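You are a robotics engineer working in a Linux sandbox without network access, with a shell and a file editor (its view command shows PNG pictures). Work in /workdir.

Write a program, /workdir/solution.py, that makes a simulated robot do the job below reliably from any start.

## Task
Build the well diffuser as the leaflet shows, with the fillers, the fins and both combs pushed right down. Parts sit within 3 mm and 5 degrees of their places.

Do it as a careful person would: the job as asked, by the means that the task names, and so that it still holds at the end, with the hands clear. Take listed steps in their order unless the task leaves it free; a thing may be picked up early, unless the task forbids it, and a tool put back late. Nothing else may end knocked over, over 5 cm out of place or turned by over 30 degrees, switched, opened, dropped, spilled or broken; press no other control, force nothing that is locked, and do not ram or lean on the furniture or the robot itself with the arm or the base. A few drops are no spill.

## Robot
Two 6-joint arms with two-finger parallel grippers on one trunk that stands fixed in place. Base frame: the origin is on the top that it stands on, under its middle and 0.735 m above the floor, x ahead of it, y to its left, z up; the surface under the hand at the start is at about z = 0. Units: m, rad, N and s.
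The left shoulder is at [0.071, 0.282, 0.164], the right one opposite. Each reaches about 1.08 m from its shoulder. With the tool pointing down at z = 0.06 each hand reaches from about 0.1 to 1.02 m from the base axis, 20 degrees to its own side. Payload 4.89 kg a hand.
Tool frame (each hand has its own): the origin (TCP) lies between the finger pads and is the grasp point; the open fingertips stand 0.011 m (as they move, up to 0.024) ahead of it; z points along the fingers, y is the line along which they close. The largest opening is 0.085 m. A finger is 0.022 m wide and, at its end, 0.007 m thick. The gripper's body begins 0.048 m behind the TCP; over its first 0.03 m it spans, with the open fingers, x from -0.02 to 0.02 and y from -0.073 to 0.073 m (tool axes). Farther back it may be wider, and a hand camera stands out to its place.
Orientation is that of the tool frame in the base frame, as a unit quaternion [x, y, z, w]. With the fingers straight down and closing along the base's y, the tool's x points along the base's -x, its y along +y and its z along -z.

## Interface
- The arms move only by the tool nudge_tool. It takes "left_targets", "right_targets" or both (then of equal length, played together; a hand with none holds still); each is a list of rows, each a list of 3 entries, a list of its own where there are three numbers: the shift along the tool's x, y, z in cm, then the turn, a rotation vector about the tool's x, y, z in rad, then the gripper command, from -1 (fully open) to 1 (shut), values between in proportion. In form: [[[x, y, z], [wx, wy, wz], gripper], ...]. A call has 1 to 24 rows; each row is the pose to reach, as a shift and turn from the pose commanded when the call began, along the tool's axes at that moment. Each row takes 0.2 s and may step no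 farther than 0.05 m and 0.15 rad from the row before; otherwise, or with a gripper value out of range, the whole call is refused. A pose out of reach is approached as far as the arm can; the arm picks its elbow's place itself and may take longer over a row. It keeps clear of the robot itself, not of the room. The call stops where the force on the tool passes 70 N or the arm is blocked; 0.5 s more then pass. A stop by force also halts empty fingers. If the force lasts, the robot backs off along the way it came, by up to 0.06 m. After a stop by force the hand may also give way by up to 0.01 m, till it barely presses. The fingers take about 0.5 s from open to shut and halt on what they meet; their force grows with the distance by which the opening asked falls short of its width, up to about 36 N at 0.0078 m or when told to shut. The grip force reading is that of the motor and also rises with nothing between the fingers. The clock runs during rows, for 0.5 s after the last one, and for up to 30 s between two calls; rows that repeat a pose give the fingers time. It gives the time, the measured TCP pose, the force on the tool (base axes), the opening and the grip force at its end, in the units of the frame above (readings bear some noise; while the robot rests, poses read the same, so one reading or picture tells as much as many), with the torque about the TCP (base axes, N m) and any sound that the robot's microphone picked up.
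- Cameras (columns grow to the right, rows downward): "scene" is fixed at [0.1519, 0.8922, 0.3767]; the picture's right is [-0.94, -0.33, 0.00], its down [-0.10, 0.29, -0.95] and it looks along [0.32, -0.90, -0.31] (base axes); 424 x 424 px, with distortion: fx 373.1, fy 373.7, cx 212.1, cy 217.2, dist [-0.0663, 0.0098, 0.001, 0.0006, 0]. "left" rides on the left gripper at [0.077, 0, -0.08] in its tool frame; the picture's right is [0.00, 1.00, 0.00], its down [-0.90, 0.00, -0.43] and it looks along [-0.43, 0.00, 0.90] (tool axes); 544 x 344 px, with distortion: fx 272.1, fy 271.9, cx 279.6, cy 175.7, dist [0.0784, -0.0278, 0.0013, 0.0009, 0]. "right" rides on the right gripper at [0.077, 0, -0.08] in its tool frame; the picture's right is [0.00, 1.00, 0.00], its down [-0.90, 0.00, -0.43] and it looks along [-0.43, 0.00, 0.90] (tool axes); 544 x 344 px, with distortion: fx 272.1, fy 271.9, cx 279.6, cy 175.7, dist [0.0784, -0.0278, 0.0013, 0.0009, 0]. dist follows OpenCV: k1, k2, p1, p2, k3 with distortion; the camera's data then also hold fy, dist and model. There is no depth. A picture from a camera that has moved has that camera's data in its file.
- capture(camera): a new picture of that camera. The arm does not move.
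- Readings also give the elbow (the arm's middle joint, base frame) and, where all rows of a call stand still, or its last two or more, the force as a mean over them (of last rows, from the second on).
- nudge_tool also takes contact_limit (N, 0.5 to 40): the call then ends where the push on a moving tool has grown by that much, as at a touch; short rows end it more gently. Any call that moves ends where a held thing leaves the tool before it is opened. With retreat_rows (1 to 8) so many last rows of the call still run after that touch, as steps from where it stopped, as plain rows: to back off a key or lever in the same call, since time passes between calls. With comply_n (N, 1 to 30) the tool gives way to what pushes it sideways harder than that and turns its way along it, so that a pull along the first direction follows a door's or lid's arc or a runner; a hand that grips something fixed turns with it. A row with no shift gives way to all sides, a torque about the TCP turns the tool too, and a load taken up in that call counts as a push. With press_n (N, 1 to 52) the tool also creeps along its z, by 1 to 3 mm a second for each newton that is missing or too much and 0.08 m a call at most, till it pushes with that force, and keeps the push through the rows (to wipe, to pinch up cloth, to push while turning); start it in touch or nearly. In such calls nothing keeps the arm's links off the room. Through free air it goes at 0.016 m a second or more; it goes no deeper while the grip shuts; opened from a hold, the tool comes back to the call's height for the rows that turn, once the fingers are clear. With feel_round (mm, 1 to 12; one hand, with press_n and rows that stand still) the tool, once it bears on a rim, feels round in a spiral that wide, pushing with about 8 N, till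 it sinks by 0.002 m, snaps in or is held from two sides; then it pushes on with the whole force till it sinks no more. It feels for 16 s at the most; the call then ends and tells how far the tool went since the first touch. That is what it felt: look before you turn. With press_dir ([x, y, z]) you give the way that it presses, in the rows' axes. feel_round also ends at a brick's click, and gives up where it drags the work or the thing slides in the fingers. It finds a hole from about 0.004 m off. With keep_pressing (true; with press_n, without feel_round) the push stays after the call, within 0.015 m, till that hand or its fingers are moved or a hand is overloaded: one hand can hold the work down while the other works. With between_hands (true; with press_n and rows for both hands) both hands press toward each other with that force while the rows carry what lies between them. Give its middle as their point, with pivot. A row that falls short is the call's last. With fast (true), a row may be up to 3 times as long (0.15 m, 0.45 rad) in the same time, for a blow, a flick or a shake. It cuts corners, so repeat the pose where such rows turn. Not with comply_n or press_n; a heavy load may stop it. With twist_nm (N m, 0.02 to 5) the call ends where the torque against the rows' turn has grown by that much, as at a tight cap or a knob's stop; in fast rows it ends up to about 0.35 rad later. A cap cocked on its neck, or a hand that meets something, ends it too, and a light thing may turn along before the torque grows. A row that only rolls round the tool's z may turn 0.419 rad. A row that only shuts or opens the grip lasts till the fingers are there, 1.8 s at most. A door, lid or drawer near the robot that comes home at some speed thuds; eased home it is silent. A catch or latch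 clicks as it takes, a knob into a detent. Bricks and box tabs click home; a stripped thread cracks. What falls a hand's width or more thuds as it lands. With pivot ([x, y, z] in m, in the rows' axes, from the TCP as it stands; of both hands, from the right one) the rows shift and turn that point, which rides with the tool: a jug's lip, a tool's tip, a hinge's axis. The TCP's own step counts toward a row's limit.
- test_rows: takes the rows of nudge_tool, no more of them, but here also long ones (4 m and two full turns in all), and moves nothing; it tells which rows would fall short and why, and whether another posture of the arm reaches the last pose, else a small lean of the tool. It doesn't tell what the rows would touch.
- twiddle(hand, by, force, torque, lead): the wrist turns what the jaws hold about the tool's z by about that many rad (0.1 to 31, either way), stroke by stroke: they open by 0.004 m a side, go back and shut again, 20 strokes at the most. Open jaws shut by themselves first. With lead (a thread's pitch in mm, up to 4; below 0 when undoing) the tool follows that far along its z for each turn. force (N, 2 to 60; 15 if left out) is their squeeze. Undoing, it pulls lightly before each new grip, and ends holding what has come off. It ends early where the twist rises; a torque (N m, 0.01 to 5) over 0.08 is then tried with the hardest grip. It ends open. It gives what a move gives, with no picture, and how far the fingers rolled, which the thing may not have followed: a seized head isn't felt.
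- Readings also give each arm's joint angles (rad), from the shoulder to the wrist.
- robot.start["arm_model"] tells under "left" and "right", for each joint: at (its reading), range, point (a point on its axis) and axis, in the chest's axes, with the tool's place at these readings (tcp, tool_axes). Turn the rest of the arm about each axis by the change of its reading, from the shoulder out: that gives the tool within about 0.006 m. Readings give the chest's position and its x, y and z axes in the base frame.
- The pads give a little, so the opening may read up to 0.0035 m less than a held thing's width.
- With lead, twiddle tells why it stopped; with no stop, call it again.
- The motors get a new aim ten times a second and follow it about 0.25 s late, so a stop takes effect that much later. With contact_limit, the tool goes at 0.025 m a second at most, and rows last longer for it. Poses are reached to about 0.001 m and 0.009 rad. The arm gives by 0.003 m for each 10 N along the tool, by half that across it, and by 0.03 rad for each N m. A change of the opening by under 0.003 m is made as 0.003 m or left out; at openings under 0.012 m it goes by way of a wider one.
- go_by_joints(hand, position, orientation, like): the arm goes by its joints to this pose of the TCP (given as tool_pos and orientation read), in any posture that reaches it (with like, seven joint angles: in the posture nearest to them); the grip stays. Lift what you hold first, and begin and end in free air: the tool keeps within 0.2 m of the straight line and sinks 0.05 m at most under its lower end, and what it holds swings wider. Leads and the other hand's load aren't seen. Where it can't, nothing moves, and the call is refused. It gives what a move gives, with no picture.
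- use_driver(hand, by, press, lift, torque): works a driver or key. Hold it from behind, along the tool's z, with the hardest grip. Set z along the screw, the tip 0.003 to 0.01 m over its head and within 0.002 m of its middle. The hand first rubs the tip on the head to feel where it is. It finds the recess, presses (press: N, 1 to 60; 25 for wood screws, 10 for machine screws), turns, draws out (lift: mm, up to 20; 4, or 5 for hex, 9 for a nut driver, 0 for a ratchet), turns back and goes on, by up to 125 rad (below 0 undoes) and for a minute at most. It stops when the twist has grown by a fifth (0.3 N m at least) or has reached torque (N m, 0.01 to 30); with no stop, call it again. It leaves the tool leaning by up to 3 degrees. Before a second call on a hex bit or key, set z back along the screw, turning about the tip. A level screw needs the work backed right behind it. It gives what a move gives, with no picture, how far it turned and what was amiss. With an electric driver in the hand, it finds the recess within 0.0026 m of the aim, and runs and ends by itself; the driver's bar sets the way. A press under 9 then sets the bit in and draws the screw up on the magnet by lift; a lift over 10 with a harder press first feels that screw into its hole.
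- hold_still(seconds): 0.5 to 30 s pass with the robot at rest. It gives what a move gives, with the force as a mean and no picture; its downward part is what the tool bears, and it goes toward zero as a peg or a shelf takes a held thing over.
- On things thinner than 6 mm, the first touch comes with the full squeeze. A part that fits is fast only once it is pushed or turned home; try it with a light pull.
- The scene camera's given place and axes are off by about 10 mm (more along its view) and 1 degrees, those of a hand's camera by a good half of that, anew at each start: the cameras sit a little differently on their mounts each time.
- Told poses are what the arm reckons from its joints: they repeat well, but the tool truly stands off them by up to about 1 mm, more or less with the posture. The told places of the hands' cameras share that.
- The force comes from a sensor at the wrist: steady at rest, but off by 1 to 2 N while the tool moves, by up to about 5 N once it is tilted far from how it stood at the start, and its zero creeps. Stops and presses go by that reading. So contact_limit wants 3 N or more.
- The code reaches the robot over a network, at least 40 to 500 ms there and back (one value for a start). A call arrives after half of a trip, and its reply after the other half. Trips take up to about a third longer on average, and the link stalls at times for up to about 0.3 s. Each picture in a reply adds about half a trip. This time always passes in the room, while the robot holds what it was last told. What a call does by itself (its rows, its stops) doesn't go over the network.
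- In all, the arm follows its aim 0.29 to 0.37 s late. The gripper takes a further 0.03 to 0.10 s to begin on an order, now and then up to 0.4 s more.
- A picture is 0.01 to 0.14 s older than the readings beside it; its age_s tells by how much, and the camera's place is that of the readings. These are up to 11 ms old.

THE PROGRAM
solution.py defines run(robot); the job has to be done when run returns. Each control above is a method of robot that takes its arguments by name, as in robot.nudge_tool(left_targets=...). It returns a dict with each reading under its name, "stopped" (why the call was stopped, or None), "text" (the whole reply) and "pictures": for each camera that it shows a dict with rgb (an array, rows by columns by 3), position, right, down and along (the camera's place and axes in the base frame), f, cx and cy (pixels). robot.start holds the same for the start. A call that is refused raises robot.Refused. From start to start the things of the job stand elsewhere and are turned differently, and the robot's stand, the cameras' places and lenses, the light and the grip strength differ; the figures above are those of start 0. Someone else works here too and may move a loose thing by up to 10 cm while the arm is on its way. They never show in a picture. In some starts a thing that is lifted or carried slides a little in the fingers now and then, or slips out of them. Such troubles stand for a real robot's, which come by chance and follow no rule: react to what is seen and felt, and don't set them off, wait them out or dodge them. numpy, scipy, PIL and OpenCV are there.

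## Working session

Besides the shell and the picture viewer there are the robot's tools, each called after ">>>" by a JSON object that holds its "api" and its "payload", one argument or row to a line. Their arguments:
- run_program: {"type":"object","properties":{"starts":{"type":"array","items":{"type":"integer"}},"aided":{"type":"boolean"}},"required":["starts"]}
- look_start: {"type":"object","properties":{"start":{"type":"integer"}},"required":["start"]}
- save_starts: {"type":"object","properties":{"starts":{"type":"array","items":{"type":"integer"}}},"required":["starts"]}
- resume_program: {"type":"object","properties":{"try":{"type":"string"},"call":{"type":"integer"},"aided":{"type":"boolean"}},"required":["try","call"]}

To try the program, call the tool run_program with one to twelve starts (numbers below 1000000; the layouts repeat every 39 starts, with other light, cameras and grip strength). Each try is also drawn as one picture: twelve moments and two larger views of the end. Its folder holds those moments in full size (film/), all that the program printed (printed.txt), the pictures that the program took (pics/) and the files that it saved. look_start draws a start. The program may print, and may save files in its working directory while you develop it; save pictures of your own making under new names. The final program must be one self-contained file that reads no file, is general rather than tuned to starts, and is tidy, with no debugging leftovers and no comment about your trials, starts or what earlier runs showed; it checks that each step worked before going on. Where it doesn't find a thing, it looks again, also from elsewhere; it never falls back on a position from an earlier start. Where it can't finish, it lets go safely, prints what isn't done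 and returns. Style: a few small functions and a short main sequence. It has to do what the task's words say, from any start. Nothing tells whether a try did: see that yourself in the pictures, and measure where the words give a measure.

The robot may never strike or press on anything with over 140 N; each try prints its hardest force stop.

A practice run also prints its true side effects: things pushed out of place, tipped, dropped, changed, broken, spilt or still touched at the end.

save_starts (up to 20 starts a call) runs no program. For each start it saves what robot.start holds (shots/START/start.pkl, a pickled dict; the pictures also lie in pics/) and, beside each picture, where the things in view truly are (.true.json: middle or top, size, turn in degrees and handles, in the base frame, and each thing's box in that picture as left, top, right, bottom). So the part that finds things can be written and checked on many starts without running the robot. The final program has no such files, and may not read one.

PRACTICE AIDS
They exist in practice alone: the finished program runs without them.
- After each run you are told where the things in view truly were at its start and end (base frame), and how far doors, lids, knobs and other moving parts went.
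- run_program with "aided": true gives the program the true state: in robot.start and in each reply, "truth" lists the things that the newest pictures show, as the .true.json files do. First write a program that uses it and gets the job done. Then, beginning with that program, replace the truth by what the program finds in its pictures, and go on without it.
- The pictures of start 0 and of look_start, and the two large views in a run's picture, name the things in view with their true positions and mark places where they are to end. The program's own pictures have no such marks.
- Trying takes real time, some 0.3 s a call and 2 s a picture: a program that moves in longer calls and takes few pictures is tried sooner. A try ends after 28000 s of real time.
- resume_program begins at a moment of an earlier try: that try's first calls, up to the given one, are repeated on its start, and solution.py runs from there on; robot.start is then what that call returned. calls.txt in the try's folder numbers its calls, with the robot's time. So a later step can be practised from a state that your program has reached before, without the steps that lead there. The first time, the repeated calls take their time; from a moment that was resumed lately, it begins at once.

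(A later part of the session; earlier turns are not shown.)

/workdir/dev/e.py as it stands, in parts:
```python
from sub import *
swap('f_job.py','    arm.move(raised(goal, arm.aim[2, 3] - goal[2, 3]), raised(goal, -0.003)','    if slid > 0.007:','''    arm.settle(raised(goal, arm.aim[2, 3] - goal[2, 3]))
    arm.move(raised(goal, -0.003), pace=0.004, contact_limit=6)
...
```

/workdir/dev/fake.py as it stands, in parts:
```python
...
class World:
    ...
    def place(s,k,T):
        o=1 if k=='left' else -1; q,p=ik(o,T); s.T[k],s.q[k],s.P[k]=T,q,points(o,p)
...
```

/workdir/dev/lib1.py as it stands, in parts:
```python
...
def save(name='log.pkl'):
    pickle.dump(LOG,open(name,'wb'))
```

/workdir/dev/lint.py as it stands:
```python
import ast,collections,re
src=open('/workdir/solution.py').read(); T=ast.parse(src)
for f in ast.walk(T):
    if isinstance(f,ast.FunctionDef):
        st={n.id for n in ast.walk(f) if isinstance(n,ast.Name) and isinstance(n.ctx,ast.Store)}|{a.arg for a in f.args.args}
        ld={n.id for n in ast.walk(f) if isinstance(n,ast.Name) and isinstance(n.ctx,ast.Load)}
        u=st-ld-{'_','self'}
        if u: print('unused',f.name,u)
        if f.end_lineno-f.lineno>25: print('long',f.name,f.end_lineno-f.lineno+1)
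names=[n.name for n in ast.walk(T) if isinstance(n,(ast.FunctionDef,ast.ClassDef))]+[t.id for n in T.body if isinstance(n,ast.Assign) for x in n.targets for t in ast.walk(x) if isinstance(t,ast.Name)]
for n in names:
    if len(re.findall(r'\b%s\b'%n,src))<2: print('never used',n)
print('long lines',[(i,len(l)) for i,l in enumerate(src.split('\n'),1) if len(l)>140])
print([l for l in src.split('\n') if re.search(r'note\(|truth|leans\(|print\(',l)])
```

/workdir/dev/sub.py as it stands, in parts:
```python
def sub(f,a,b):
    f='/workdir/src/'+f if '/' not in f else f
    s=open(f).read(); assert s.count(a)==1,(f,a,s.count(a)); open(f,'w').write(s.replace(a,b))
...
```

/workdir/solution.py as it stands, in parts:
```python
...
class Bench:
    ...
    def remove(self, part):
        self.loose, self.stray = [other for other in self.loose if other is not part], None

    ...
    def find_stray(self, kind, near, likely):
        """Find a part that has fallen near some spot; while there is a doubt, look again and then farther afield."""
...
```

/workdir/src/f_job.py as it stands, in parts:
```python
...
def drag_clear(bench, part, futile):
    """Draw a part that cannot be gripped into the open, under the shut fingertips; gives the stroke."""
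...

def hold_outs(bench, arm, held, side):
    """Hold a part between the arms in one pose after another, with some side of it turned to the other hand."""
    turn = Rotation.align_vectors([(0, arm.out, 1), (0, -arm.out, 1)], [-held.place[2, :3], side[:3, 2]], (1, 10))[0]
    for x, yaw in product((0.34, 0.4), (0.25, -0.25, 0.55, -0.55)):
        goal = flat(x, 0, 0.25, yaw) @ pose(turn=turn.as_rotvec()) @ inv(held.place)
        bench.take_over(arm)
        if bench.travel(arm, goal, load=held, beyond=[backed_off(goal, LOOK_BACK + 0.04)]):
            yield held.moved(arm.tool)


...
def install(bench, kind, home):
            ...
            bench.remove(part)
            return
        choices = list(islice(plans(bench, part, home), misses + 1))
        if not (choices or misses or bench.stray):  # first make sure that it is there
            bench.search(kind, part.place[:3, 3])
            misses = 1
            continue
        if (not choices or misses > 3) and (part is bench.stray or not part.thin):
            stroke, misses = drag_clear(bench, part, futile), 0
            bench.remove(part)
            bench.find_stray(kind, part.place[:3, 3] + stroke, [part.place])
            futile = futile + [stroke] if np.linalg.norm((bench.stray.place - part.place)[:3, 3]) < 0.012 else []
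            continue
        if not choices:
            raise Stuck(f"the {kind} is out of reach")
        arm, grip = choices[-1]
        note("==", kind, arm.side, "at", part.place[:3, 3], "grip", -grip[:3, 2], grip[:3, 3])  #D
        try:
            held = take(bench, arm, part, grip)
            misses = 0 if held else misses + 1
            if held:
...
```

```bash
cd /workdir/dev; cat > e_tmp.py <<'EOF'
from sub import *
f='f_job.py'
sub(f,'''            stroke, misses = drag_clear(bench, part, futile), 0
            bench.remove(part)
            bench.find_stray(kind, part.place[:3, 3] + stroke, [part.place])
            futile = futile + [stroke] if np.linalg.norm((bench.stray.place - part.place)[:3, 3]) < 0.012 else []
''','''            misses, futile = 0, work_loose(bench, part, futile)
''')
sub(f,'''def hold_outs(''','''def work_loose(bench, part, futile):
    """Drag a part and find it again; gives the strokes that have failed to move it from where it lies."""
    stroke = drag_clear(bench, part, futile)
    bench.remove(part)
    bench.find_stray(part.kind, part.place[:3, 3] + stroke, [part.place])
    return futile + [stroke] if np.linalg.norm((bench.stray.place - part.place)[:3, 3]) < 0.012 else []


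def hold_outs(''')
EOF
python3 e_tmp.py; rm e_tmp.py; cd ..; dev/build.sh final; python3 dev/lint.py | tail; cp solution.py dev/final_v3.py; python3 -m pyflakes solution.py 2>&1 | head
```

```text
1705 solution.py
long match_edges 30
long locate_stray 32
long gauge 28
long install 34
long lines []
['        print(f"Not finished: {why}. Still to go in: {left or \'nothing\'}")']
python3.13: No module named pyflakes
```

>>> {"api": "run_program", "payload": {
  "starts": [333,334,335,336,337,338,339,340,341,342,343,344],
  "aided": false
}}

```text
start 333: the program ran to its end; ended at 1041 s after 658 calls; force stops 0; side effects: none; picture: runs/092_start333/film.png
truly, at the start (base frame, m): grooved backboard middle [0.31, 0.015, 0.016], turned 20.0 degrees; low well filler middle [0.288, -0.139, 0.012], turned -88.0 degrees; low well filler middle [0.253, -0.199, 0.012], turned -96.0 degrees; middling well filler middle [0.256, -0.272, 0.018], turned -109.0 degrees; middling well filler middle [0.423, -0.158, 0.018], turned -113.0 degrees; high well filler middle [0.401, -0.281, 0.024], turned -99.0 degrees; plywood fin middle [0.474, 0.401, 0.045], turned -12.0 degrees; plywood fin middle [0.469, 0.373, 0.045], turned -12.0 degrees; plywood fin middle [0.463, 0.346, 0.045], turned -12.0 degrees; plywood fin middle [0.458, 0.318, 0.045], turned -12.0 degrees; plywood fin middle [0.452, 0.291, 0.045], turned -12.0 degrees; plywood fin middle [0.447, 0.264, 0.045], turned -12.0 degrees; plywood fin middle [0.441, 0.236, 0.045], turned -12.0 degrees; plywood fin middle [0.435, 0.209, 0.045], turned -12.0 degrees; walnut comb middle [0.463, -0.363, 0.04], turned 9.0 degrees; walnut comb middle [0.469, -0.399, 0.04], turned 9.0 degrees
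truly, at the end (base frame, m): grooved backboard middle [0.309, 0.019, 0.016], turned 19.0 degrees; low well filler middle [0.213, -0.016, 0.03], turned 20.0 degrees; low well filler middle [0.405, 0.052, 0.03], turned 19.0 degrees; middling well filler middle [0.341, 0.03, 0.036], turned 19.0 degrees; middling well filler middle [0.277, 0.007, 0.036], turned 19.0 degrees; high well filler middle [0.309, 0.019, 0.042], turned 20.0 degrees; plywood fin middle [0.421, 0.059, 0.045], turned -70.0 degrees; plywood fin middle [0.389, 0.048, 0.045], turned -71.0 degrees; plywood fin middle [0.357, 0.036, 0.045], turned -71.0 degrees; plywood fin middle [0.325, 0.025, 0.045], turned -71.0 degrees; plywood fin middle [0.292, 0.014, 0.045], turned -71.0 degrees; plywood fin middle [0.26, 0.002, 0.045], turned -71.0 degrees; plywood fin middle [0.228, -0.009, 0.045], turned -71.0 degrees; plywood fin middle [0.196, -0.02, 0.045], turned -71.0 degrees; walnut comb middle [0.327, -0.032, 0.05], turned 19.0 degrees; walnut comb middle [0.29, 0.07, 0.05], turned 19.0 degrees

start 334: the program ran to its end; ended at 877 s after 665 calls; force stops 0; side effects: none; picture: runs/092_start334/film.png
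truly, at the start (base frame, m): grooved backboard middle [0.347, 0.075, 0.016], turned -88.0 degrees; low well filler middle [0.146, -0.099, 0.012], turned -103.0 degrees; middling well filler middle [0.316, -0.227, 0.018], turned -82.0 degrees; middling well filler middle [0.381, -0.121, 0.018], turned -92.0 degrees; high well filler middle [0.456, -0.176, 0.024], turned -94.0 degrees; plywood fin middle [0.338, 0.513, 0.045], turned 12.0 degrees; plywood fin middle [0.344, 0.486, 0.045], turned 12.0 degrees; plywood fin middle [0.35, 0.459, 0.045], turned 12.0 degrees; plywood fin middle [0.355, 0.431, 0.045], turned 12.0 degrees; plywood fin middle [0.361, 0.404, 0.045], turned 12.0 degrees; plywood fin middle [0.367, 0.376, 0.045], turned 12.0 degrees; plywood fin middle [0.372, 0.349, 0.045], turned 12.0 degrees; plywood fin middle [0.378, 0.322, 0.045], turned 12.0 degrees; walnut comb middle [0.215, -0.3, 0.04], turned -10.0 degrees; walnut comb middle [0.209, -0.335, 0.04], turned -10.0 degrees; leaflet middle [0.603, 0.078, 0.133], turned -95.0 degrees
truly, at the end (base frame, m): grooved backboard middle [0.342, 0.074, 0.016], turned -88.0 degrees; low well filler middle [0.347, -0.028, 0.03], turned 92.0 degrees; low well filler middle [0.339, 0.176, 0.03], turned -88.0 degrees; middling well filler middle [0.341, 0.108, 0.036], turned -88.0 degrees; middling well filler middle [0.344, 0.04, 0.036], turned -88.0 degrees; high well filler middle [0.342, 0.074, 0.042], turned -88.0 degrees; plywood fin middle [0.338, 0.193, 0.045], turned 2.0 degrees; plywood fin middle [0.339, 0.159, 0.045], turned 2.0 degrees; plywood fin middle [0.341, 0.125, 0.045], turned 2.0 degrees; plywood fin middle [0.342, 0.091, 0.045], turned 2.0 degrees; plywood fin middle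 [0.343, 0.057, 0.045], turned 2.0 degrees; plywood fin middle [0.344, 0.023, 0.045], turned 2.0 degrees; plywood fin middle [0.346, -0.011, 0.045], turned 2.0 degrees; plywood fin middle [0.347, -0.045, 0.045], turned 2.0 degrees; walnut comb middle [0.396, 0.076, 0.05], turned -88.0 degrees; walnut comb middle [0.288, 0.072, 0.05], turned 92.0 degrees

start 335: the program ran to its end; ended at 951 s after 681 calls; force stops 0; side effects: none; picture: runs/092_start335/film.png
truly, at the start (base frame, m): grooved backboard middle [0.266, 0.123, 0.016], turned -166.0 degrees; low well filler middle [0.244, -0.029, 0.012], turned 98.0 degrees; low well filler middle [0.291, -0.143, 0.012], turned -81.0 degrees; middling well filler middle [0.318, -0.225, 0.018], turned -106.0 degrees; middling well filler middle [0.391, -0.076, 0.018], turned -13.0 degrees; high well filler middle [0.43, -0.205, 0.024], turned 26.0 degrees; plywood fin middle [0.448, 0.496, 0.045], turned 4.0 degrees; plywood fin middle [0.45, 0.468, 0.045], turned 4.0 degrees; plywood fin middle [0.451, 0.44, 0.045], turned 4.0 degrees; plywood fin middle [0.453, 0.413, 0.045], turned 4.0 degrees; plywood fin middle [0.455, 0.385, 0.045], turned 4.0 degrees; plywood fin middle [0.456, 0.357, 0.045], turned 4.0 degrees; plywood fin middle [0.458, 0.329, 0.045], turned 4.0 degrees; plywood fin middle [0.46, 0.301, 0.045], turned 4.0 degrees; walnut comb middle [0.293, -0.329, 0.04], turned -19.0 degrees; walnut comb middle [0.282, -0.364, 0.04], turned -19.0 degrees
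truly, at the end (base frame, m): grooved backboard middle [0.265, 0.127, 0.016], turned -167.0 degrees; low well filler middle [0.165, 0.103, 0.03], turned 13.0 degrees; low well filler middle [0.364, 0.15, 0.03], turned -167.0 degrees; middling well filler middle [0.298, 0.134, 0.036], turned 13.0 degrees; middling well filler middle [0.231, 0.119, 0.036], turned 14.0 degrees; high well filler middle [0.265, 0.127, 0.042], turned -167.0 degrees; plywood fin middle [0.381, 0.155, 0.045], turned -76.0 degrees; plywood fin middle [0.347, 0.147, 0.045], turned -77.0 degrees; plywood fin middle [0.314, 0.139, 0.045], turned -77.0 degrees; plywood fin middle [0.281, 0.131, 0.045], turned -77.0 degrees; plywood fin middle [0.248, 0.123, 0.045], turned -77.0 degrees; plywood fin middle [0.215, 0.115, 0.045], turned -76.0 degrees; plywood fin middle [0.182, 0.107, 0.045], turned -77.0 degrees; plywood fin middle [0.148, 0.099, 0.045], turned -77.0 degrees; walnut comb middle [0.287, 0.077, 0.082], turned 13.0 degrees; walnut comb middle [0.282, -0.364, 0.04], turned -19.0 degrees
Not finished: a comb does not go in. Still to go in: comb, comb

start 336: the program ran to its end; ended at 1023 s after 740 calls; force stops 0; side effects: none; picture: runs/092_start336/film.png
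truly, at the start (base frame, m): grooved backboard middle [0.307, 0.043, 0.016], turned 97.0 degrees; low well filler middle [0.226, -0.142, 0.012], turned -94.0 degrees; low well filler middle [0.099, -0.107, 0.012], turned -130.0 degrees; middling well filler middle [0.098, -0.249, 0.018], turned -102.0 degrees; middling well filler middle [0.41, -0.166, 0.018], turned -78.0 degrees; high well filler middle [0.403, -0.253, 0.024], turned -98.0 degrees; plywood fin middle [0.28, 0.457, 0.045], turned -3.0 degrees; plywood fin middle [0.279, 0.429, 0.045], turned -3.0 degrees; plywood fin middle [0.278, 0.401, 0.045], turned -3.0 degrees; plywood fin middle [0.276, 0.373, 0.045], turned -3.0 degrees; plywood fin middle [0.275, 0.345, 0.045], turned -3.0 degrees; plywood fin middle [0.274, 0.317, 0.045], turned -3.0 degrees; plywood fin middle [0.272, 0.289, 0.045], turned -3.0 degrees; plywood fin middle [0.271, 0.261, 0.045], turned -3.0 degrees; walnut comb middle [0.307, -0.357, 0.04], turned -1.0 degrees; walnut comb middle [0.307, -0.393, 0.04], turned -1.0 degrees
truly, at the end (base frame, m): grooved backboard middle [0.304, 0.042, 0.016], turned 96.0 degrees; low well filler middle [0.293, 0.144, 0.03], turned -84.0 degrees; low well filler middle [0.316, -0.059, 0.03], turned -84.0 degrees; middling well filler middle [0.3, 0.076, 0.036], turned -84.0 degrees; middling well filler middle [0.308, 0.008, 0.036], turned -84.0 degrees; high well filler middle [0.304, 0.042, 0.042], turned -84.0 degrees; plywood fin middle [0.291, 0.16, 0.045], turned -174.0 degrees; plywood fin middle [0.295, 0.127, 0.045], turned -174.0 degrees; plywood fin middle [0.298, 0.093, 0.045], turned 6.0 degrees; plywood fin middle [0.302, 0.059, 0.045], turned -174.0 degrees; plywood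 fin middle [0.306, 0.025, 0.045], turned -174.0 degrees; plywood fin middle [0.31, -0.008, 0.045], turned -174.0 degrees; plywood fin middle [0.314, -0.042, 0.045], turned 6.0 degrees; plywood fin middle [0.318, -0.076, 0.045], turned 6.0 degrees; walnut comb middle [0.358, 0.048, 0.05], turned -84.0 degrees; walnut comb middle [0.25, 0.036, 0.05], turned -84.0 degrees

start 337: the program ran to its end; ended at 873 s after 681 calls; force stops 0; side effects: none; picture: runs/092_start337/film.png
truly, at the start (base frame, m): grooved backboard middle [0.236, 0.053, 0.016], turned 23.0 degrees; low well filler middle [0.295, -0.217, 0.012], turned -90.0 degrees; middling well filler middle [0.235, -0.271, 0.018], turned -101.0 degrees; high well filler middle [0.439, -0.237, 0.024], turned -105.0 degrees; plywood fin middle [0.429, 0.424, 0.045], turned -4.0 degrees; plywood fin middle [0.427, 0.396, 0.045], turned -4.0 degrees; plywood fin middle [0.425, 0.368, 0.045], turned -4.0 degrees; plywood fin middle [0.423, 0.34, 0.045], turned -4.0 degrees; plywood fin middle [0.421, 0.312, 0.045], turned -4.0 degrees; plywood fin middle [0.419, 0.284, 0.045], turned -4.0 degrees; plywood fin middle [0.416, 0.256, 0.045], turned -4.0 degrees; plywood fin middle [0.414, 0.228, 0.045], turned -4.0 degrees; walnut comb middle [0.327, -0.344, 0.04], turned 3.0 degrees; walnut comb middle [0.329, -0.38, 0.04], turned 3.0 degrees; leaflet middle [0.637, 0.079, 0.133], turned -97.0 degrees; four-inch tile block middle [0.536, 0.667, 0.051], turned -91.0 degrees
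truly, at the end (base frame, m): grooved backboard middle [0.234, 0.055, 0.016], turned 23.0 degrees; low well filler middle [0.14, 0.015, 0.03], turned 23.0 degrees; low well filler middle [0.328, 0.095, 0.03], turned 23.0 degrees; middling well filler middle [0.265, 0.068, 0.036], turned 23.0 degrees; middling well filler middle [0.203, 0.042, 0.036], turned 23.0 degrees; high well filler middle [0.234, 0.055, 0.042], turned 23.0 degrees; plywood fin middle [0.344, 0.102, 0.045], turned -67.0 degrees; plywood fin middle [0.312, 0.089, 0.045], turned -67.0 degrees; plywood fin middle [0.281, 0.075, 0.045], turned -67.0 degrees; plywood fin middle [0.25, 0.062, 0.045], turned -67.0 degrees; plywood fin middle [0.218, 0.049, 0.045], turned -67.0 degrees; plywood fin middle [0.187, 0.035, 0.045], turned -67.0 degrees; plywood fin middle [0.156, 0.022, 0.045], turned -67.0 degrees; plywood fin middle [0.125, 0.009, 0.045], turned -67.0 degrees; walnut comb middle [0.255, 0.005, 0.05], turned -157.0 degrees; walnut comb middle [0.213, 0.105, 0.05], turned -157.0 degrees

start 338: the program ran to its end; ended at 1279 s after 852 calls; force stops 0; side effects: none; picture: runs/092_start338/film.png
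truly, at the start (base frame, m): grooved backboard middle [0.226, -0.005, 0.016], turned 4.0 degrees; low well filler middle [0.225, -0.127, 0.012], turned -99.0 degrees; low well filler middle [-0.002, -0.143, 0.012], turned -79.0 degrees; middling well filler middle [0.1, -0.276, 0.018], turned -110.0 degrees; middling well filler middle [0.348, -0.157, 0.018], turned 6.0 degrees; high well filler middle [0.261, -0.206, 0.024], turned -113.0 degrees; plywood fin middle [0.288, 0.45, 0.045], turned 14.0 degrees; plywood fin middle [0.294, 0.423, 0.045], turned 14.0 degrees; plywood fin middle [0.301, 0.396, 0.045], turned 14.0 degrees; plywood fin middle [0.308, 0.369, 0.045], turned 14.0 degrees; plywood fin middle [0.315, 0.341, 0.045], turned 14.0 degrees; plywood fin middle [0.322, 0.314, 0.045], turned 14.0 degrees; plywood fin middle [0.328, 0.287, 0.045], turned 14.0 degrees; plywood fin middle [0.335, 0.26, 0.045], turned 14.0 degrees; walnut comb middle [0.328, -0.346, 0.04], turned -7.0 degrees; walnut comb middle [0.324, -0.382, 0.04], turned -7.0 degrees
truly, at the end (base frame, m): grooved backboard middle [0.226, -0.003, 0.016], turned 4.0 degrees; low well filler middle [0.123, -0.01, 0.03], turned 3.0 degrees; low well filler middle [0.327, 0.003, 0.03], turned 3.0 degrees; middling well filler middle [0.259, -0.001, 0.036], turned 3.0 degrees; middling well filler middle [0.191, -0.006, 0.036], turned 3.0 degrees; high well filler middle [0.225, -0.004, 0.042], turned -177.0 degrees; plywood fin middle [0.344, 0.005, 0.045], turned -86.0 degrees; plywood fin middle [0.31, 0.002, 0.045], turned -86.0 degrees; plywood fin middle [0.276, 0.0, 0.045], turned -86.0 degrees; plywood fin middle [0.242, -0.002, 0.045], turned -86.0 degrees; plywood fin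 middle [0.208, -0.004, 0.045], turned -86.0 degrees; plywood fin middle [0.174, -0.006, 0.045], turned -86.0 degrees; plywood fin middle [0.14, -0.008, 0.045], turned -86.0 degrees; plywood fin middle [0.107, -0.01, 0.045], turned -86.0 degrees; walnut comb middle [0.228, -0.057, 0.05], turned -176.0 degrees; walnut comb middle [0.222, 0.051, 0.05], turned -176.0 degrees

start 339: the program ran to its end; ended at 893 s after 702 calls; force stops 0; side effects: none; picture: runs/092_start339/film.png
truly, at the start (base frame, m): grooved backboard middle [0.214, 0.072, 0.016], turned -13.0 degrees; low well filler middle [0.265, -0.082, 0.012], turned -91.0 degrees; low well filler middle [0.133, -0.095, 0.012], turned -121.0 degrees; middling well filler middle [0.11, -0.213, 0.018], turned -97.0 degrees; middling well filler middle [0.376, -0.139, 0.018], turned 104.0 degrees; high well filler middle [0.297, -0.213, 0.024], turned -99.0 degrees; plywood fin middle [0.314, 0.492, 0.045], turned -10.0 degrees; plywood fin middle [0.309, 0.464, 0.045], turned -10.0 degrees; plywood fin middle [0.304, 0.437, 0.045], turned -10.0 degrees; plywood fin middle [0.299, 0.409, 0.045], turned -10.0 degrees; plywood fin middle [0.294, 0.382, 0.045], turned -10.0 degrees; plywood fin middle [0.289, 0.354, 0.045], turned -10.0 degrees; plywood fin middle [0.284, 0.326, 0.045], turned -10.0 degrees; plywood fin middle [0.279, 0.299, 0.045], turned -10.0 degrees; walnut comb middle [0.311, -0.325, 0.04], turned -29.0 degrees; walnut comb middle [0.293, -0.357, 0.04], turned -29.0 degrees
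truly, at the end (base frame, m): grooved backboard middle [0.214, 0.073, 0.016], turned -13.0 degrees; low well filler middle [0.313, 0.049, 0.03], turned -13.0 degrees; low well filler middle [0.115, 0.096, 0.03], turned -14.0 degrees; middling well filler middle [0.181, 0.081, 0.036], turned -14.0 degrees; middling well filler middle [0.247, 0.065, 0.036], turned 166.0 degrees; high well filler middle [0.214, 0.073, 0.042], turned -14.0 degrees; plywood fin middle [0.098, 0.1, 0.045], turned -103.0 degrees; plywood fin middle [0.132, 0.092, 0.045], turned -103.0 degrees; plywood fin middle [0.165, 0.084, 0.045], turned -103.0 degrees; plywood fin middle [0.198, 0.076, 0.045], turned -103.0 degrees; plywood fin middle [0.231, 0.068, 0.045], turned -103.0 degrees; plywood fin middle [0.264, 0.06, 0.045], turned -103.0 degrees; plywood fin middle [0.297, 0.052, 0.045], turned -103.0 degrees; plywood fin middle [0.33, 0.044, 0.045], turned -103.0 degrees; walnut comb middle [0.227, 0.125, 0.05], turned -13.0 degrees; walnut comb middle [0.202, 0.02, 0.05], turned -13.0 degrees

start 340: the program ran to its end; ended at 906 s after 658 calls; force stops 0; side effects: none; picture: runs/092_start340/film.png
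truly, at the start (base frame, m): grooved backboard middle [0.268, 0.141, 0.016], turned 8.0 degrees; low well filler middle [0.343, -0.028, 0.012], turned -62.0 degrees; low well filler middle [0.162, -0.066, 0.012], turned -75.0 degrees; middling well filler middle [0.158, -0.173, 0.018], turned -94.0 degrees; middling well filler middle [0.444, -0.11, 0.018], turned -98.0 degrees; high well filler middle [0.409, -0.242, 0.024], turned -82.0 degrees; plywood fin middle [0.473, 0.515, 0.045], turned -9.0 degrees; plywood fin middle [0.469, 0.487, 0.045], turned -9.0 degrees; plywood fin middle [0.464, 0.46, 0.045], turned -9.0 degrees; plywood fin middle [0.459, 0.432, 0.045], turned -9.0 degrees; plywood fin middle [0.455, 0.404, 0.045], turned -9.0 degrees; plywood fin middle [0.45, 0.377, 0.045], turned -9.0 degrees; plywood fin middle [0.446, 0.349, 0.045], turned -9.0 degrees; plywood fin middle [0.441, 0.322, 0.045], turned -9.0 degrees; walnut comb middle [0.302, -0.32, 0.04], turned -9.0 degrees; walnut comb middle [0.297, -0.356, 0.04], turned -9.0 degrees
truly, at the end (base frame, m): grooved backboard middle [0.269, 0.143, 0.016], turned 8.0 degrees; low well filler middle [0.167, 0.129, 0.03], turned -172.0 degrees; low well filler middle [0.369, 0.156, 0.03], turned 8.0 degrees; middling well filler middle [0.302, 0.147, 0.036], turned 8.0 degrees; middling well filler middle [0.234, 0.138, 0.036], turned 8.0 degrees; high well filler middle [0.268, 0.142, 0.042], turned 8.0 degrees; plywood fin middle [0.386, 0.159, 0.045], turned -82.0 degrees; plywood fin middle [0.352, 0.155, 0.045], turned -82.0 degrees; plywood fin middle [0.319, 0.15, 0.045], turned -82.0 degrees; plywood fin middle [0.285, 0.146, 0.045], turned -82.0 degrees; plywood fin middle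 [0.251, 0.141, 0.045], turned -82.0 degrees; plywood fin middle [0.218, 0.136, 0.045], turned -82.0 degrees; plywood fin middle [0.184, 0.132, 0.045], turned -82.0 degrees; plywood fin middle [0.15, 0.127, 0.045], turned -82.0 degrees; walnut comb middle [0.276, 0.089, 0.05], turned 8.0 degrees; walnut comb middle [0.261, 0.197, 0.05], turned -172.0 degrees

start 341: the program ran to its end; ended at 1042 s after 783 calls; force stops 0; side effects: none; picture: runs/092_start341/film.png
truly, at the start (base frame, m): grooved backboard middle [0.222, 0.041, 0.016], turned 138.0 degrees; low well filler middle [0.218, -0.139, 0.012], turned -91.0 degrees; low well filler middle [0.241, -0.233, 0.012], turned -120.0 degrees; middling well filler middle [0.118, -0.258, 0.018], turned -127.0 degrees; middling well filler middle [0.385, -0.162, 0.018], turned -105.0 degrees; plywood fin middle [0.412, 0.415, 0.045], turned -29.0 degrees; plywood fin middle [0.398, 0.391, 0.045], turned -29.0 degrees; plywood fin middle [0.384, 0.366, 0.045], turned -29.0 degrees; plywood fin middle [0.371, 0.342, 0.045], turned -29.0 degrees; plywood fin middle [0.357, 0.317, 0.045], turned -29.0 degrees; plywood fin middle [0.343, 0.293, 0.045], turned -29.0 degrees; plywood fin middle [0.33, 0.268, 0.045], turned -29.0 degrees; plywood fin middle [0.316, 0.244, 0.045], turned -29.0 degrees; walnut comb middle [0.336, -0.349, 0.04], turned -17.0 degrees; walnut comb middle [0.325, -0.384, 0.04], turned -17.0 degrees; leaflet middle [0.598, 0.019, 0.133], turned -93.0 degrees
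truly, at the end (base frame, m): grooved backboard middle [0.224, 0.043, 0.016], turned 138.0 degrees; low well filler middle [0.3, -0.025, 0.03], turned -42.0 degrees; low well filler middle [0.148, 0.111, 0.03], turned -42.0 degrees; middling well filler middle [0.199, 0.066, 0.036], turned 138.0 degrees; middling well filler middle [0.249, 0.021, 0.036], turned 138.0 degrees; high well filler middle [0.224, 0.043, 0.042], turned -42.0 degrees; plywood fin middle [0.135, 0.122, 0.045], turned -132.0 degrees; plywood fin middle [0.161, 0.1, 0.045], turned -132.0 degrees; plywood fin middle [0.186, 0.077, 0.045], turned -132.0 degrees; plywood fin middle [0.211, 0.054, 0.045], turned -132.0 degrees; plywood fin middle [0.237, 0.032, 0.045], turned -132.0 degrees; plywood fin middle [0.262, 0.009, 0.045], turned -132.0 degrees; plywood fin middle [0.288, -0.014, 0.045], turned -132.0 degrees; plywood fin middle [0.313, -0.036, 0.045], turned -132.0 degrees; walnut comb middle [0.26, 0.084, 0.05], turned 138.0 degrees; walnut comb middle [0.188, 0.003, 0.05], turned -42.0 degrees

start 342: the program ran to its end; ended at 925 s after 668 calls; force stops 0; side effects: none; picture: runs/092_start342/film.png
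truly, at the start (base frame, m): grooved backboard middle [0.213, 0.116, 0.016], turned -90.0 degrees; low well filler middle [0.411, 0.013, 0.012], turned -90.0 degrees; low well filler middle [0.188, -0.07, 0.012], turned -109.0 degrees; middling well filler middle [0.273, -0.232, 0.018], turned -86.0 degrees; middling well filler middle [0.458, -0.067, 0.018], turned -82.0 degrees; high well filler middle [0.424, -0.218, 0.024], turned -128.0 degrees; plywood fin middle [0.418, 0.42, 0.045], turned -8.0 degrees; plywood fin middle [0.414, 0.393, 0.045], turned -8.0 degrees; plywood fin middle [0.41, 0.365, 0.045], turned -8.0 degrees; plywood fin middle [0.406, 0.337, 0.045], turned -8.0 degrees; plywood fin middle [0.402, 0.31, 0.045], turned -8.0 degrees; plywood fin middle [0.398, 0.282, 0.045], turned -8.0 degrees; plywood fin middle [0.394, 0.254, 0.045], turned -8.0 degrees; plywood fin middle [0.39, 0.227, 0.045], turned -8.0 degrees; walnut comb middle [0.424, -0.329, 0.04], turned 19.0 degrees; walnut comb middle [0.436, -0.363, 0.04], turned 19.0 degrees
truly, at the end (base frame, m): grooved backboard middle [0.21, 0.117, 0.016], turned -91.0 degrees; low well filler middle [0.212, 0.219, 0.03], turned -91.0 degrees; low well filler middle [0.208, 0.015, 0.03], turned -91.0 degrees; middling well filler middle [0.211, 0.152, 0.036], turned -91.0 degrees; middling well filler middle [0.21, 0.083, 0.036], turned -91.0 degrees; high well filler middle [0.21, 0.117, 0.042], turned -91.0 degrees; plywood fin middle [0.213, 0.236, 0.045], turned 179.0 degrees; plywood fin middle [0.212, 0.202, 0.045], turned -1.0 degrees; plywood fin middle [0.211, 0.168, 0.045], turned -1.0 degrees; plywood fin middle [0.211, 0.134, 0.045], turned -1.0 degrees; plywood fin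 middle [0.21, 0.1, 0.045], turned -1.0 degrees; plywood fin middle [0.209, 0.066, 0.045], turned -1.0 degrees; plywood fin middle [0.209, 0.032, 0.045], turned -1.0 degrees; plywood fin middle [0.208, -0.002, 0.045], turned -1.0 degrees; walnut comb middle [0.264, 0.116, 0.05], turned 89.0 degrees; walnut comb middle [0.156, 0.118, 0.05], turned 89.0 degrees

start 343: the program ran to its end; ended at 1169 s after 661 calls; force stops 0; side effects: none; picture: runs/092_start343/film.png
truly, at the start (base frame, m): grooved backboard middle [0.314, 0.114, 0.016], turned -152.0 degrees; low well filler middle [0.217, -0.08, 0.012], turned -76.0 degrees; low well filler middle [0.344, -0.14, 0.012], turned -89.0 degrees; middling well filler middle [0.214, -0.231, 0.018], turned -84.0 degrees; middling well filler middle [0.441, -0.064, 0.018], turned -80.0 degrees; high well filler middle [0.521, -0.198, 0.024], turned -96.0 degrees; plywood fin middle [0.342, 0.512, 0.045], turned -4.0 degrees; plywood fin middle [0.34, 0.484, 0.045], turned -4.0 degrees; plywood fin middle [0.338, 0.456, 0.045], turned -4.0 degrees; plywood fin middle [0.337, 0.428, 0.045], turned -4.0 degrees; plywood fin middle [0.335, 0.4, 0.045], turned -4.0 degrees; walnut comb middle [0.294, -0.304, 0.04], turned -2.0 degrees; walnut comb middle [0.293, -0.34, 0.04], turned -2.0 degrees; leaflet middle [0.635, 0.166, 0.133], turned -95.0 degrees; four-inch tile block middle [0.535, 0.717, 0.051], turned -91.0 degrees; three-inch tile block middle [0.456, 0.727, 0.038], turned -101.0 degrees
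truly, at the end (base frame, m): grooved backboard middle [0.314, 0.117, 0.016], turned -152.0 degrees; low well filler middle [0.223, 0.069, 0.03], turned 28.0 degrees; low well filler middle [0.404, 0.164, 0.03], turned 28.0 degrees; middling well filler middle [0.343, 0.133, 0.036], turned 28.0 degrees; middling well filler middle [0.283, 0.101, 0.036], turned 28.0 degrees; high well filler middle [0.313, 0.117, 0.042], turned 28.0 degrees; plywood fin middle [0.419, 0.173, 0.045], turned -62.0 degrees; plywood fin middle [0.388, 0.157, 0.045], turned -62.0 degrees; plywood fin middle [0.358, 0.141, 0.045], turned -62.0 degrees; plywood fin middle [0.328, 0.125, 0.045], turned -62.0 degrees; plywood fin middle [0.298, 0.109, 0.045], turned -62.0 degrees; plywood fin middle [0.268, 0.093, 0.045], turned -62.0 degrees; plywood fin middle [0.238, 0.078, 0.045], turned -62.0 degrees; plywood fin middle [0.208, 0.062, 0.045], turned -62.0 degrees; walnut comb middle [0.339, 0.069, 0.05], turned 28.0 degrees; walnut comb middle [0.288, 0.165, 0.05], turned -152.0 degrees

start 344: the program ran to its end; ended at 1211 s after 730 calls; force stops 0; side effects: none; picture: runs/092_start344/film.png
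truly, at the start (base frame, m): grooved backboard middle [0.371, 0.025, 0.016], turned 28.0 degrees; low well filler middle [0.291, -0.147, 0.012], turned -94.0 degrees; low well filler middle [0.233, -0.202, 0.012], turned -97.0 degrees; middling well filler middle [0.371, -0.259, 0.018], turned -95.0 degrees; middling well filler middle [0.479, -0.158, 0.018], turned -99.0 degrees; high well filler middle [0.508, -0.241, 0.024], turned -76.0 degrees; plywood fin middle [0.258, 0.449, 0.045], turned 28.0 degrees; plywood fin middle [0.271, 0.424, 0.045], turned 28.0 degrees; plywood fin middle [0.284, 0.4, 0.045], turned 28.0 degrees; plywood fin middle [0.298, 0.375, 0.045], turned 28.0 degrees; plywood fin middle [0.311, 0.35, 0.045], turned 28.0 degrees; plywood fin middle [0.324, 0.325, 0.045], turned 28.0 degrees; plywood fin middle [0.337, 0.301, 0.045], turned 28.0 degrees; plywood fin middle [0.35, 0.276, 0.045], turned 28.0 degrees; walnut comb middle [0.417, -0.359, 0.04], turned 3.0 degrees; walnut comb middle [0.418, -0.395, 0.04], turned 3.0 degrees
truly, at the end (base frame, m): grooved backboard middle [0.37, 0.027, 0.016], turned 28.0 degrees; low well filler middle [0.28, -0.02, 0.03], turned 28.0 degrees; low well filler middle [0.46, 0.074, 0.03], turned 28.0 degrees; middling well filler middle [0.4, 0.043, 0.036], turned 28.0 degrees; middling well filler middle [0.34, 0.011, 0.036], turned 28.0 degrees; high well filler middle [0.37, 0.027, 0.042], turned 28.0 degrees; plywood fin middle [0.475, 0.083, 0.045], turned 118.0 degrees; plywood fin middle [0.445, 0.067, 0.045], turned 118.0 degrees; plywood fin middle [0.415, 0.051, 0.045], turned -62.0 degrees; plywood fin middle [0.385, 0.035, 0.045], turned -62.0 degrees; plywood fin middle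 [0.355, 0.02, 0.045], turned -62.0 degrees; plywood fin middle [0.325, 0.004, 0.045], turned -62.0 degrees; plywood fin middle [0.295, -0.012, 0.045], turned -62.0 degrees; plywood fin middle [0.265, -0.028, 0.045], turned -62.0 degrees; walnut comb middle [0.395, -0.02, 0.05], turned 28.0 degrees; walnut comb middle [0.345, 0.075, 0.05], turned 28.0 degrees
```

```bash
cd /workdir/runs/092_start335; ls; wc -l calls.txt; tail -130 calls.txt | awk '{print $1,$2,$4,$5,$6,$7,$8}' | tr '\n' ';' | cut -c1-3500; echo; ls pics | grep png | tail -30 | tr '\n' ' '
```

```text
calls.txt
film
film.png
pics
printed.txt
solution.py
681 calls.txt
552 730.2 test_rows    ;553 735.8 nudge_tool    ;554 737.5 nudge_tool    ;555 737.6 test_rows    ;556 737.7 test_rows    ;557 737.8 test_rows    ;558 738.0 test_rows    ;559 738.1 test_rows    ;560 738.2 test_rows    ;561 742.9 nudge_tool    ;562 743.0 capture    ;563 743.1 test_rows    ;564 744.9 nudge_tool    ;565 745.0 capture    ;566 745.1 test_rows    ;567 746.8 nudge_tool    ;568 749.2 nudge_tool    ;569 750.2 nudge_tool    ;570 751.1 nudge_tool    ;571 752.0 nudge_tool    ;572 754.4 nudge_tool    ;573 755.5 nudge_tool    ;574 756.9 nudge_tool    ;575 757.0 test_rows    ;576 757.1 test_rows    ;577 761.2 nudge_tool    ;578 761.3 capture    ;579 762.5 nudge_tool    ;580 767.0 nudge_tool    ;581 769.0 nudge_tool    ;582 769.9 nudge_tool    ;583 771.0 nudge_tool    ;584 772.8 nudge_tool    ;585 773.9 nudge_tool    ;586 775.9 nudge_tool    ;587 776.8 nudge_tool    ;588 776.9 capture    ;589 780.1 nudge_tool    ;590 780.2 capture    ;591 781.7 nudge_tool    ;592 785.9 nudge_tool    ;593 788.4 nudge_tool    ;594 790.7 nudge_tool    ;595 793.3 nudge_tool    ;596 793.4 capture    ;597 794.5 nudge_tool    ;598 800.1 nudge_tool    ;599 801.2 nudge_tool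    ;600 803.1 nudge_tool    ;601 804.1 nudge_tool    ;602 804.1 capture    ;603 807.4 nudge_tool    ;604 807.5 capture    ;605 809.0 nudge_tool    ;606 809.9 nudge_tool    ;607 810.9 nudge_tool    ;608 815.2 nudge_tool    ;609 817.8 nudge_tool    ;610 820.1 nudge_tool    ;611 822.7 nudge_tool    ;612 822.8 capture    ;613 823.9 nudge_tool    ;614 829.5 nudge_tool    ;615 830.6 nudge_tool    ;616 832.5 nudge_tool    ;617 833.5 nudge_tool    ;618 833.5 capture    ;619 836.8 nudge_tool    ;620 836.9 capture    ;621 838.4 nudge_tool    ;622 839.4 nudge_tool    ;623 840.3 nudge_tool    ;624 844.5 nudge_tool    ;625 847.0 nudge_tool    ;626 849.3 nudge_tool    ;627 851.9 nudge_tool    ;628 852.0 capture    ;629 853.1 nudge_tool    ;630 858.7 nudge_tool    ;631 859.9 nudge_tool    ;632 861.8 nudge_tool    ;633 862.7 nudge_tool    ;634 862.8 capture    ;635 866.0 nudge_tool    ;636 866.1 capture    ;637 867.7 nudge_tool    ;638 868.6 nudge_tool    ;639 873.0 nudge_tool    ;640 875.5 nudge_tool    ;641 877.8 nudge_tool    ;642 880.4 nudge_tool    ;643 880.5 capture    ;644 881.6 nudge_tool    ;645 887.1 nudge_tool    ;646 888.5 nudge_tool    ;647 890.4 nudge_tool    ;648 891.4 nudge_tool    ;649 891.4 capture    ;650 894.7 nudge_tool    ;651 894.7 capture    ;652 896.3 nudge_tool    ;653 900.4 nudge_tool    ;654 903.0 nudge_tool    ;655 905.3 nudge_tool    ;656 907.9 nudge_tool    ;657 907.9 capture    ;658 909.1 nudge_tool    ;659 910.0 nudge_tool    ;660 911.0 nudge_tool    ;661 911.9 nudge_tool    ;662 917.4 nudge_tool    ;663 918.7 nudge_tool    ;664 920.6 nudge_tool    ;665 921.6 nudge_tool    ;666 921.7 capture    ;667 924.9 nudge_tool    ;668 925.0 capture    ;669 926.6 nudge_tool    ;670 927.5 nudge_tool    ;671 928.5 nudge_tool    ;672 929.4 nudge_tool    ;673 933.7 nudge_tool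    ;674 936.3 nudge_tool    ;675 938.6 nudge_tool    ;676 939.6 nudge_tool    ;677 940.8 nudge_tool    ;678 942.9 nudge_tool    ;679 943.0 test_rows    ;680 948.6 nudge_tool    ;681 950.5 nudge_tool    ;

530_left.png 537_left.png 550_left.png 553_left.png 560_left.png 563_left.png 576_left.png 583_left.png 595_left.png 598_left.png 612_right.png 615_right.png 628_right.png 638_right.png 640_right.png 647_right.png 653_right.png 655_right.png 663_right.png 670_right.png 672_right.png 680_right.png 686_right.png 688_right.png 696_right.png 702_right.png 704_right.png 710_right.png 720_right.png 722_right.png 
```

View /workdir/runs/092_start335/film.png

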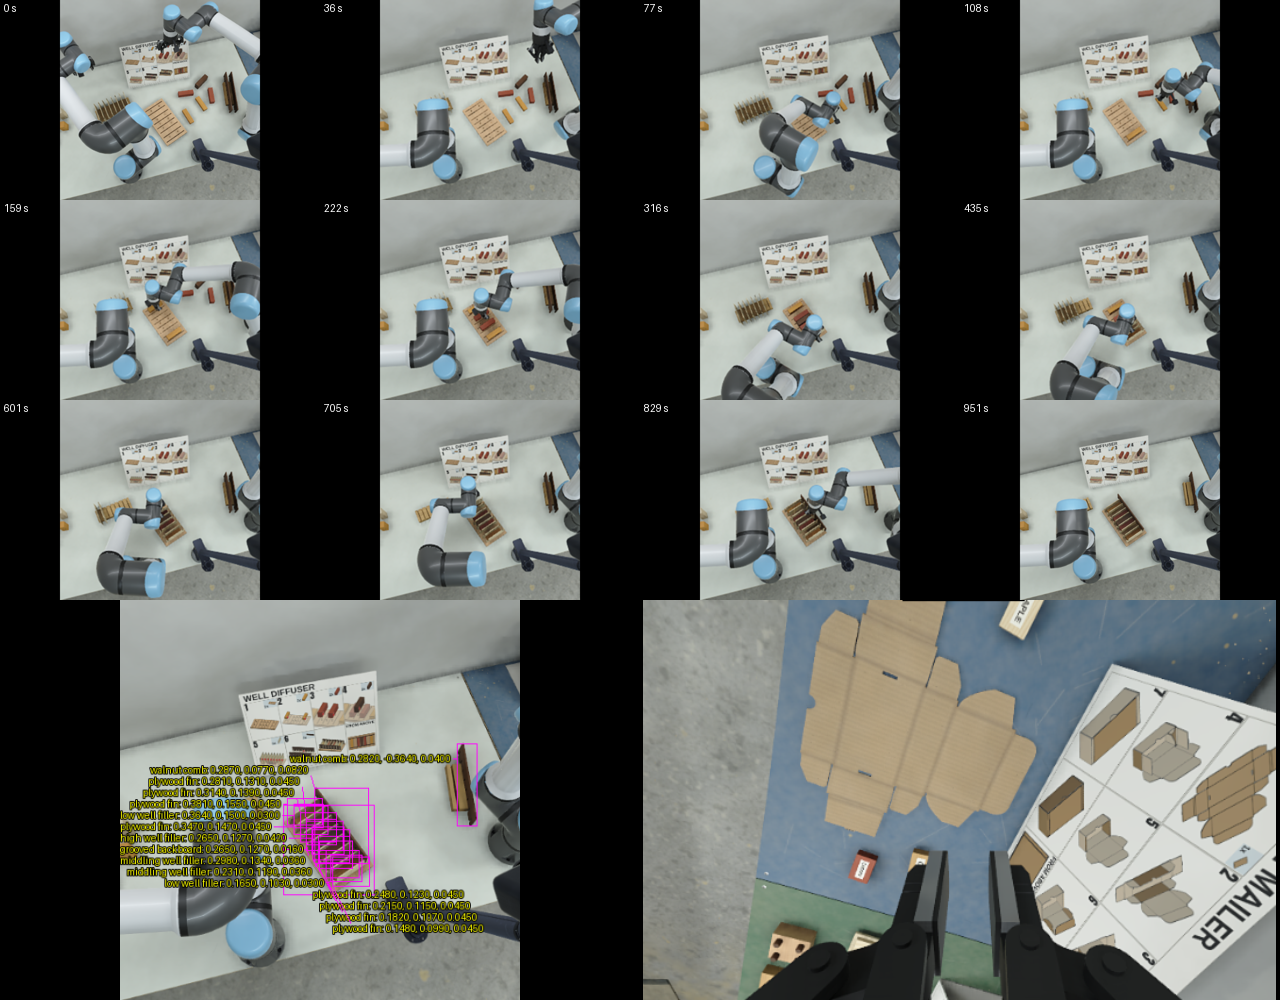

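```bash
cd /workdir/runs/092_start335/pics; python3 -c "
from PIL import Image
fs=['612_right.png','628_right.png','638_right.png','640_right.png','653_right.png','720_right.png']
W=Image.new('RGB',(544*2,344*3))
for i,f in enumerate(fs[:6]): W.paste(Image.open(f),(544*(i%2),344*(i//2)))
W.save('/tmp/m.png')"; grep -n "def fit_end" -B32 -A32 /workdir/src/c_things.py; cat 638_right.json
```

```text
237-
238-
239-def seated(above, beside, part, others):
240-    """Whether two pictures show a thin part level in its place; a fin may lean in its groove, but not perch on its end."""
241-    def fit(pitch):
242-        guess = leaning @ pose((0, 0, abs(pitch) * part.size[0] / 2), (0, pitch, 0))
243-        return fit_pose([above, beside], part.own_edges, guess, (0.005, 0.002, 0.003, 0.03, 0.03, 0.01), others, (3, 2, 2))
244-
245-    score, top = locate_one(above, part, [])
246-    foot = shift(z=-part.size[2] / 2)
247-    leaning = part.place @ foot @ pose(turn=(-(inv(part.place) @ top)[1, 3] / part.size[2], 0, 0)) @ inv(foot)
248-    place, share, _ = fit(0)
249-    ends = apply(inv(part.place) @ place, [(s * part.size[0] / 2, 0, 0) for s in (-1, 1)])
250-    note("  seated", ends.mean(0)[0] * 1e3, ends[:, 2] * 1e3, part.kind, score, share)  #D
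251-    if np.abs(ends[:, 2]).max() > 0.03 * part.size[0]:
252-        return False
253-    if part.kind == "comb":  # the fins hide its slots, but also fix it lengthwise
254-        return score > 0.45 and share > 0.55
255-    perched = any(fit(pitch)[1] > share + 0.1 for pitch in (-0.077, 0.077))
256-    return not perched and abs(ends[:, 0].mean()) < 0.003 and ends_fit(beside, part, place, others)
257-
258-
259-def fit_held(view, held):
260-    """The pose in the hand of a filler that may have slid."""
261-    part = held.moved(view.tool)
262-    place = best_shift(view, part, part.outline(apply(inv(part.place), view.eye)), np.arange(-0.008, 0.008, 0.0006),
263-                       np.arange(-0.009, 0.003, 0.0006), np.arange(-0.15, 0.151, 0.01))
264-    place = fit_pose([view], part.outline, place, (0.002, 0.0002, 0.002, 1e-6, 0.02, 1e-6), [], (2, 2, 2))[0]
265-    note("held", 1, "change", (inv(part.place) @ place)[:3, 3] * 1e3, turn_of(inv(part.place) @ place)[1] * 1e3)  #D
266-    return Part(held.kind, inv(view.tool) @ place)
267-
268-
269:def fit_end(view, held):
270-    """The pose in the hand of a comb, set lengthwise by the end that the camera looks down on."""
271-    part = held.moved(view.tool)
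272-    x, y, z = part.size / 2 * np.sign(apply(inv(part.place), view.eye))
273-    rims = np.vstack([edge((x, -y, height), (x, y, height), spacing=0.001) for height in (-z, z)])
274-    place = best_shift(view, part, rims, np.arange(-30, 31) * 1e-4, stiffness=15)
275-    note("  end", (inv(part.place) @ place)[0, 3] * 1e3)  #D
276-    return Part(held.kind, inv(view.tool) @ place)
277-
278-
279-def home(kind, x=0.0, y=0.0):
280-    """A part's pose in the board's frame."""
281-    foot = GROOVE_FLOOR if kind == "fin" else BOARD_TOP
282-    return flat(x, y, foot + KINDS[kind][0][2] / 2, 0 if kind == "comb" else np.pi / 2)
283-
284-
285-LEAFLET = [(kind, home(kind, side * well * PITCH)) for kind, well in (("low filler", 3), ("middling filler", 1)) for side in (-1, 1)]
286-LEAFLET += [("high filler", home("high filler"))]
287-LEAFLET += [("fin", home("fin", x)) for x in GROOVES]
288-LEAFLET += [("comb", home("comb", y=side * 0.054)) for side in (-1, 1)]
{"position": [0.206, 0.0375, 0.172], "right": [-0.2367, 0.9716, -0.0], "down": [0.8772, 0.2137, 0.4299], "along": [0.4177, 0.1018, -0.9029], "f": 272.1, "cx": 279.6, "cy": 175.7, "fy": 271.9, "dist": [0.0784, -0.0278, 0.0013, 0.0009, 0], "model": "radial", "age_s": 0.036}
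```

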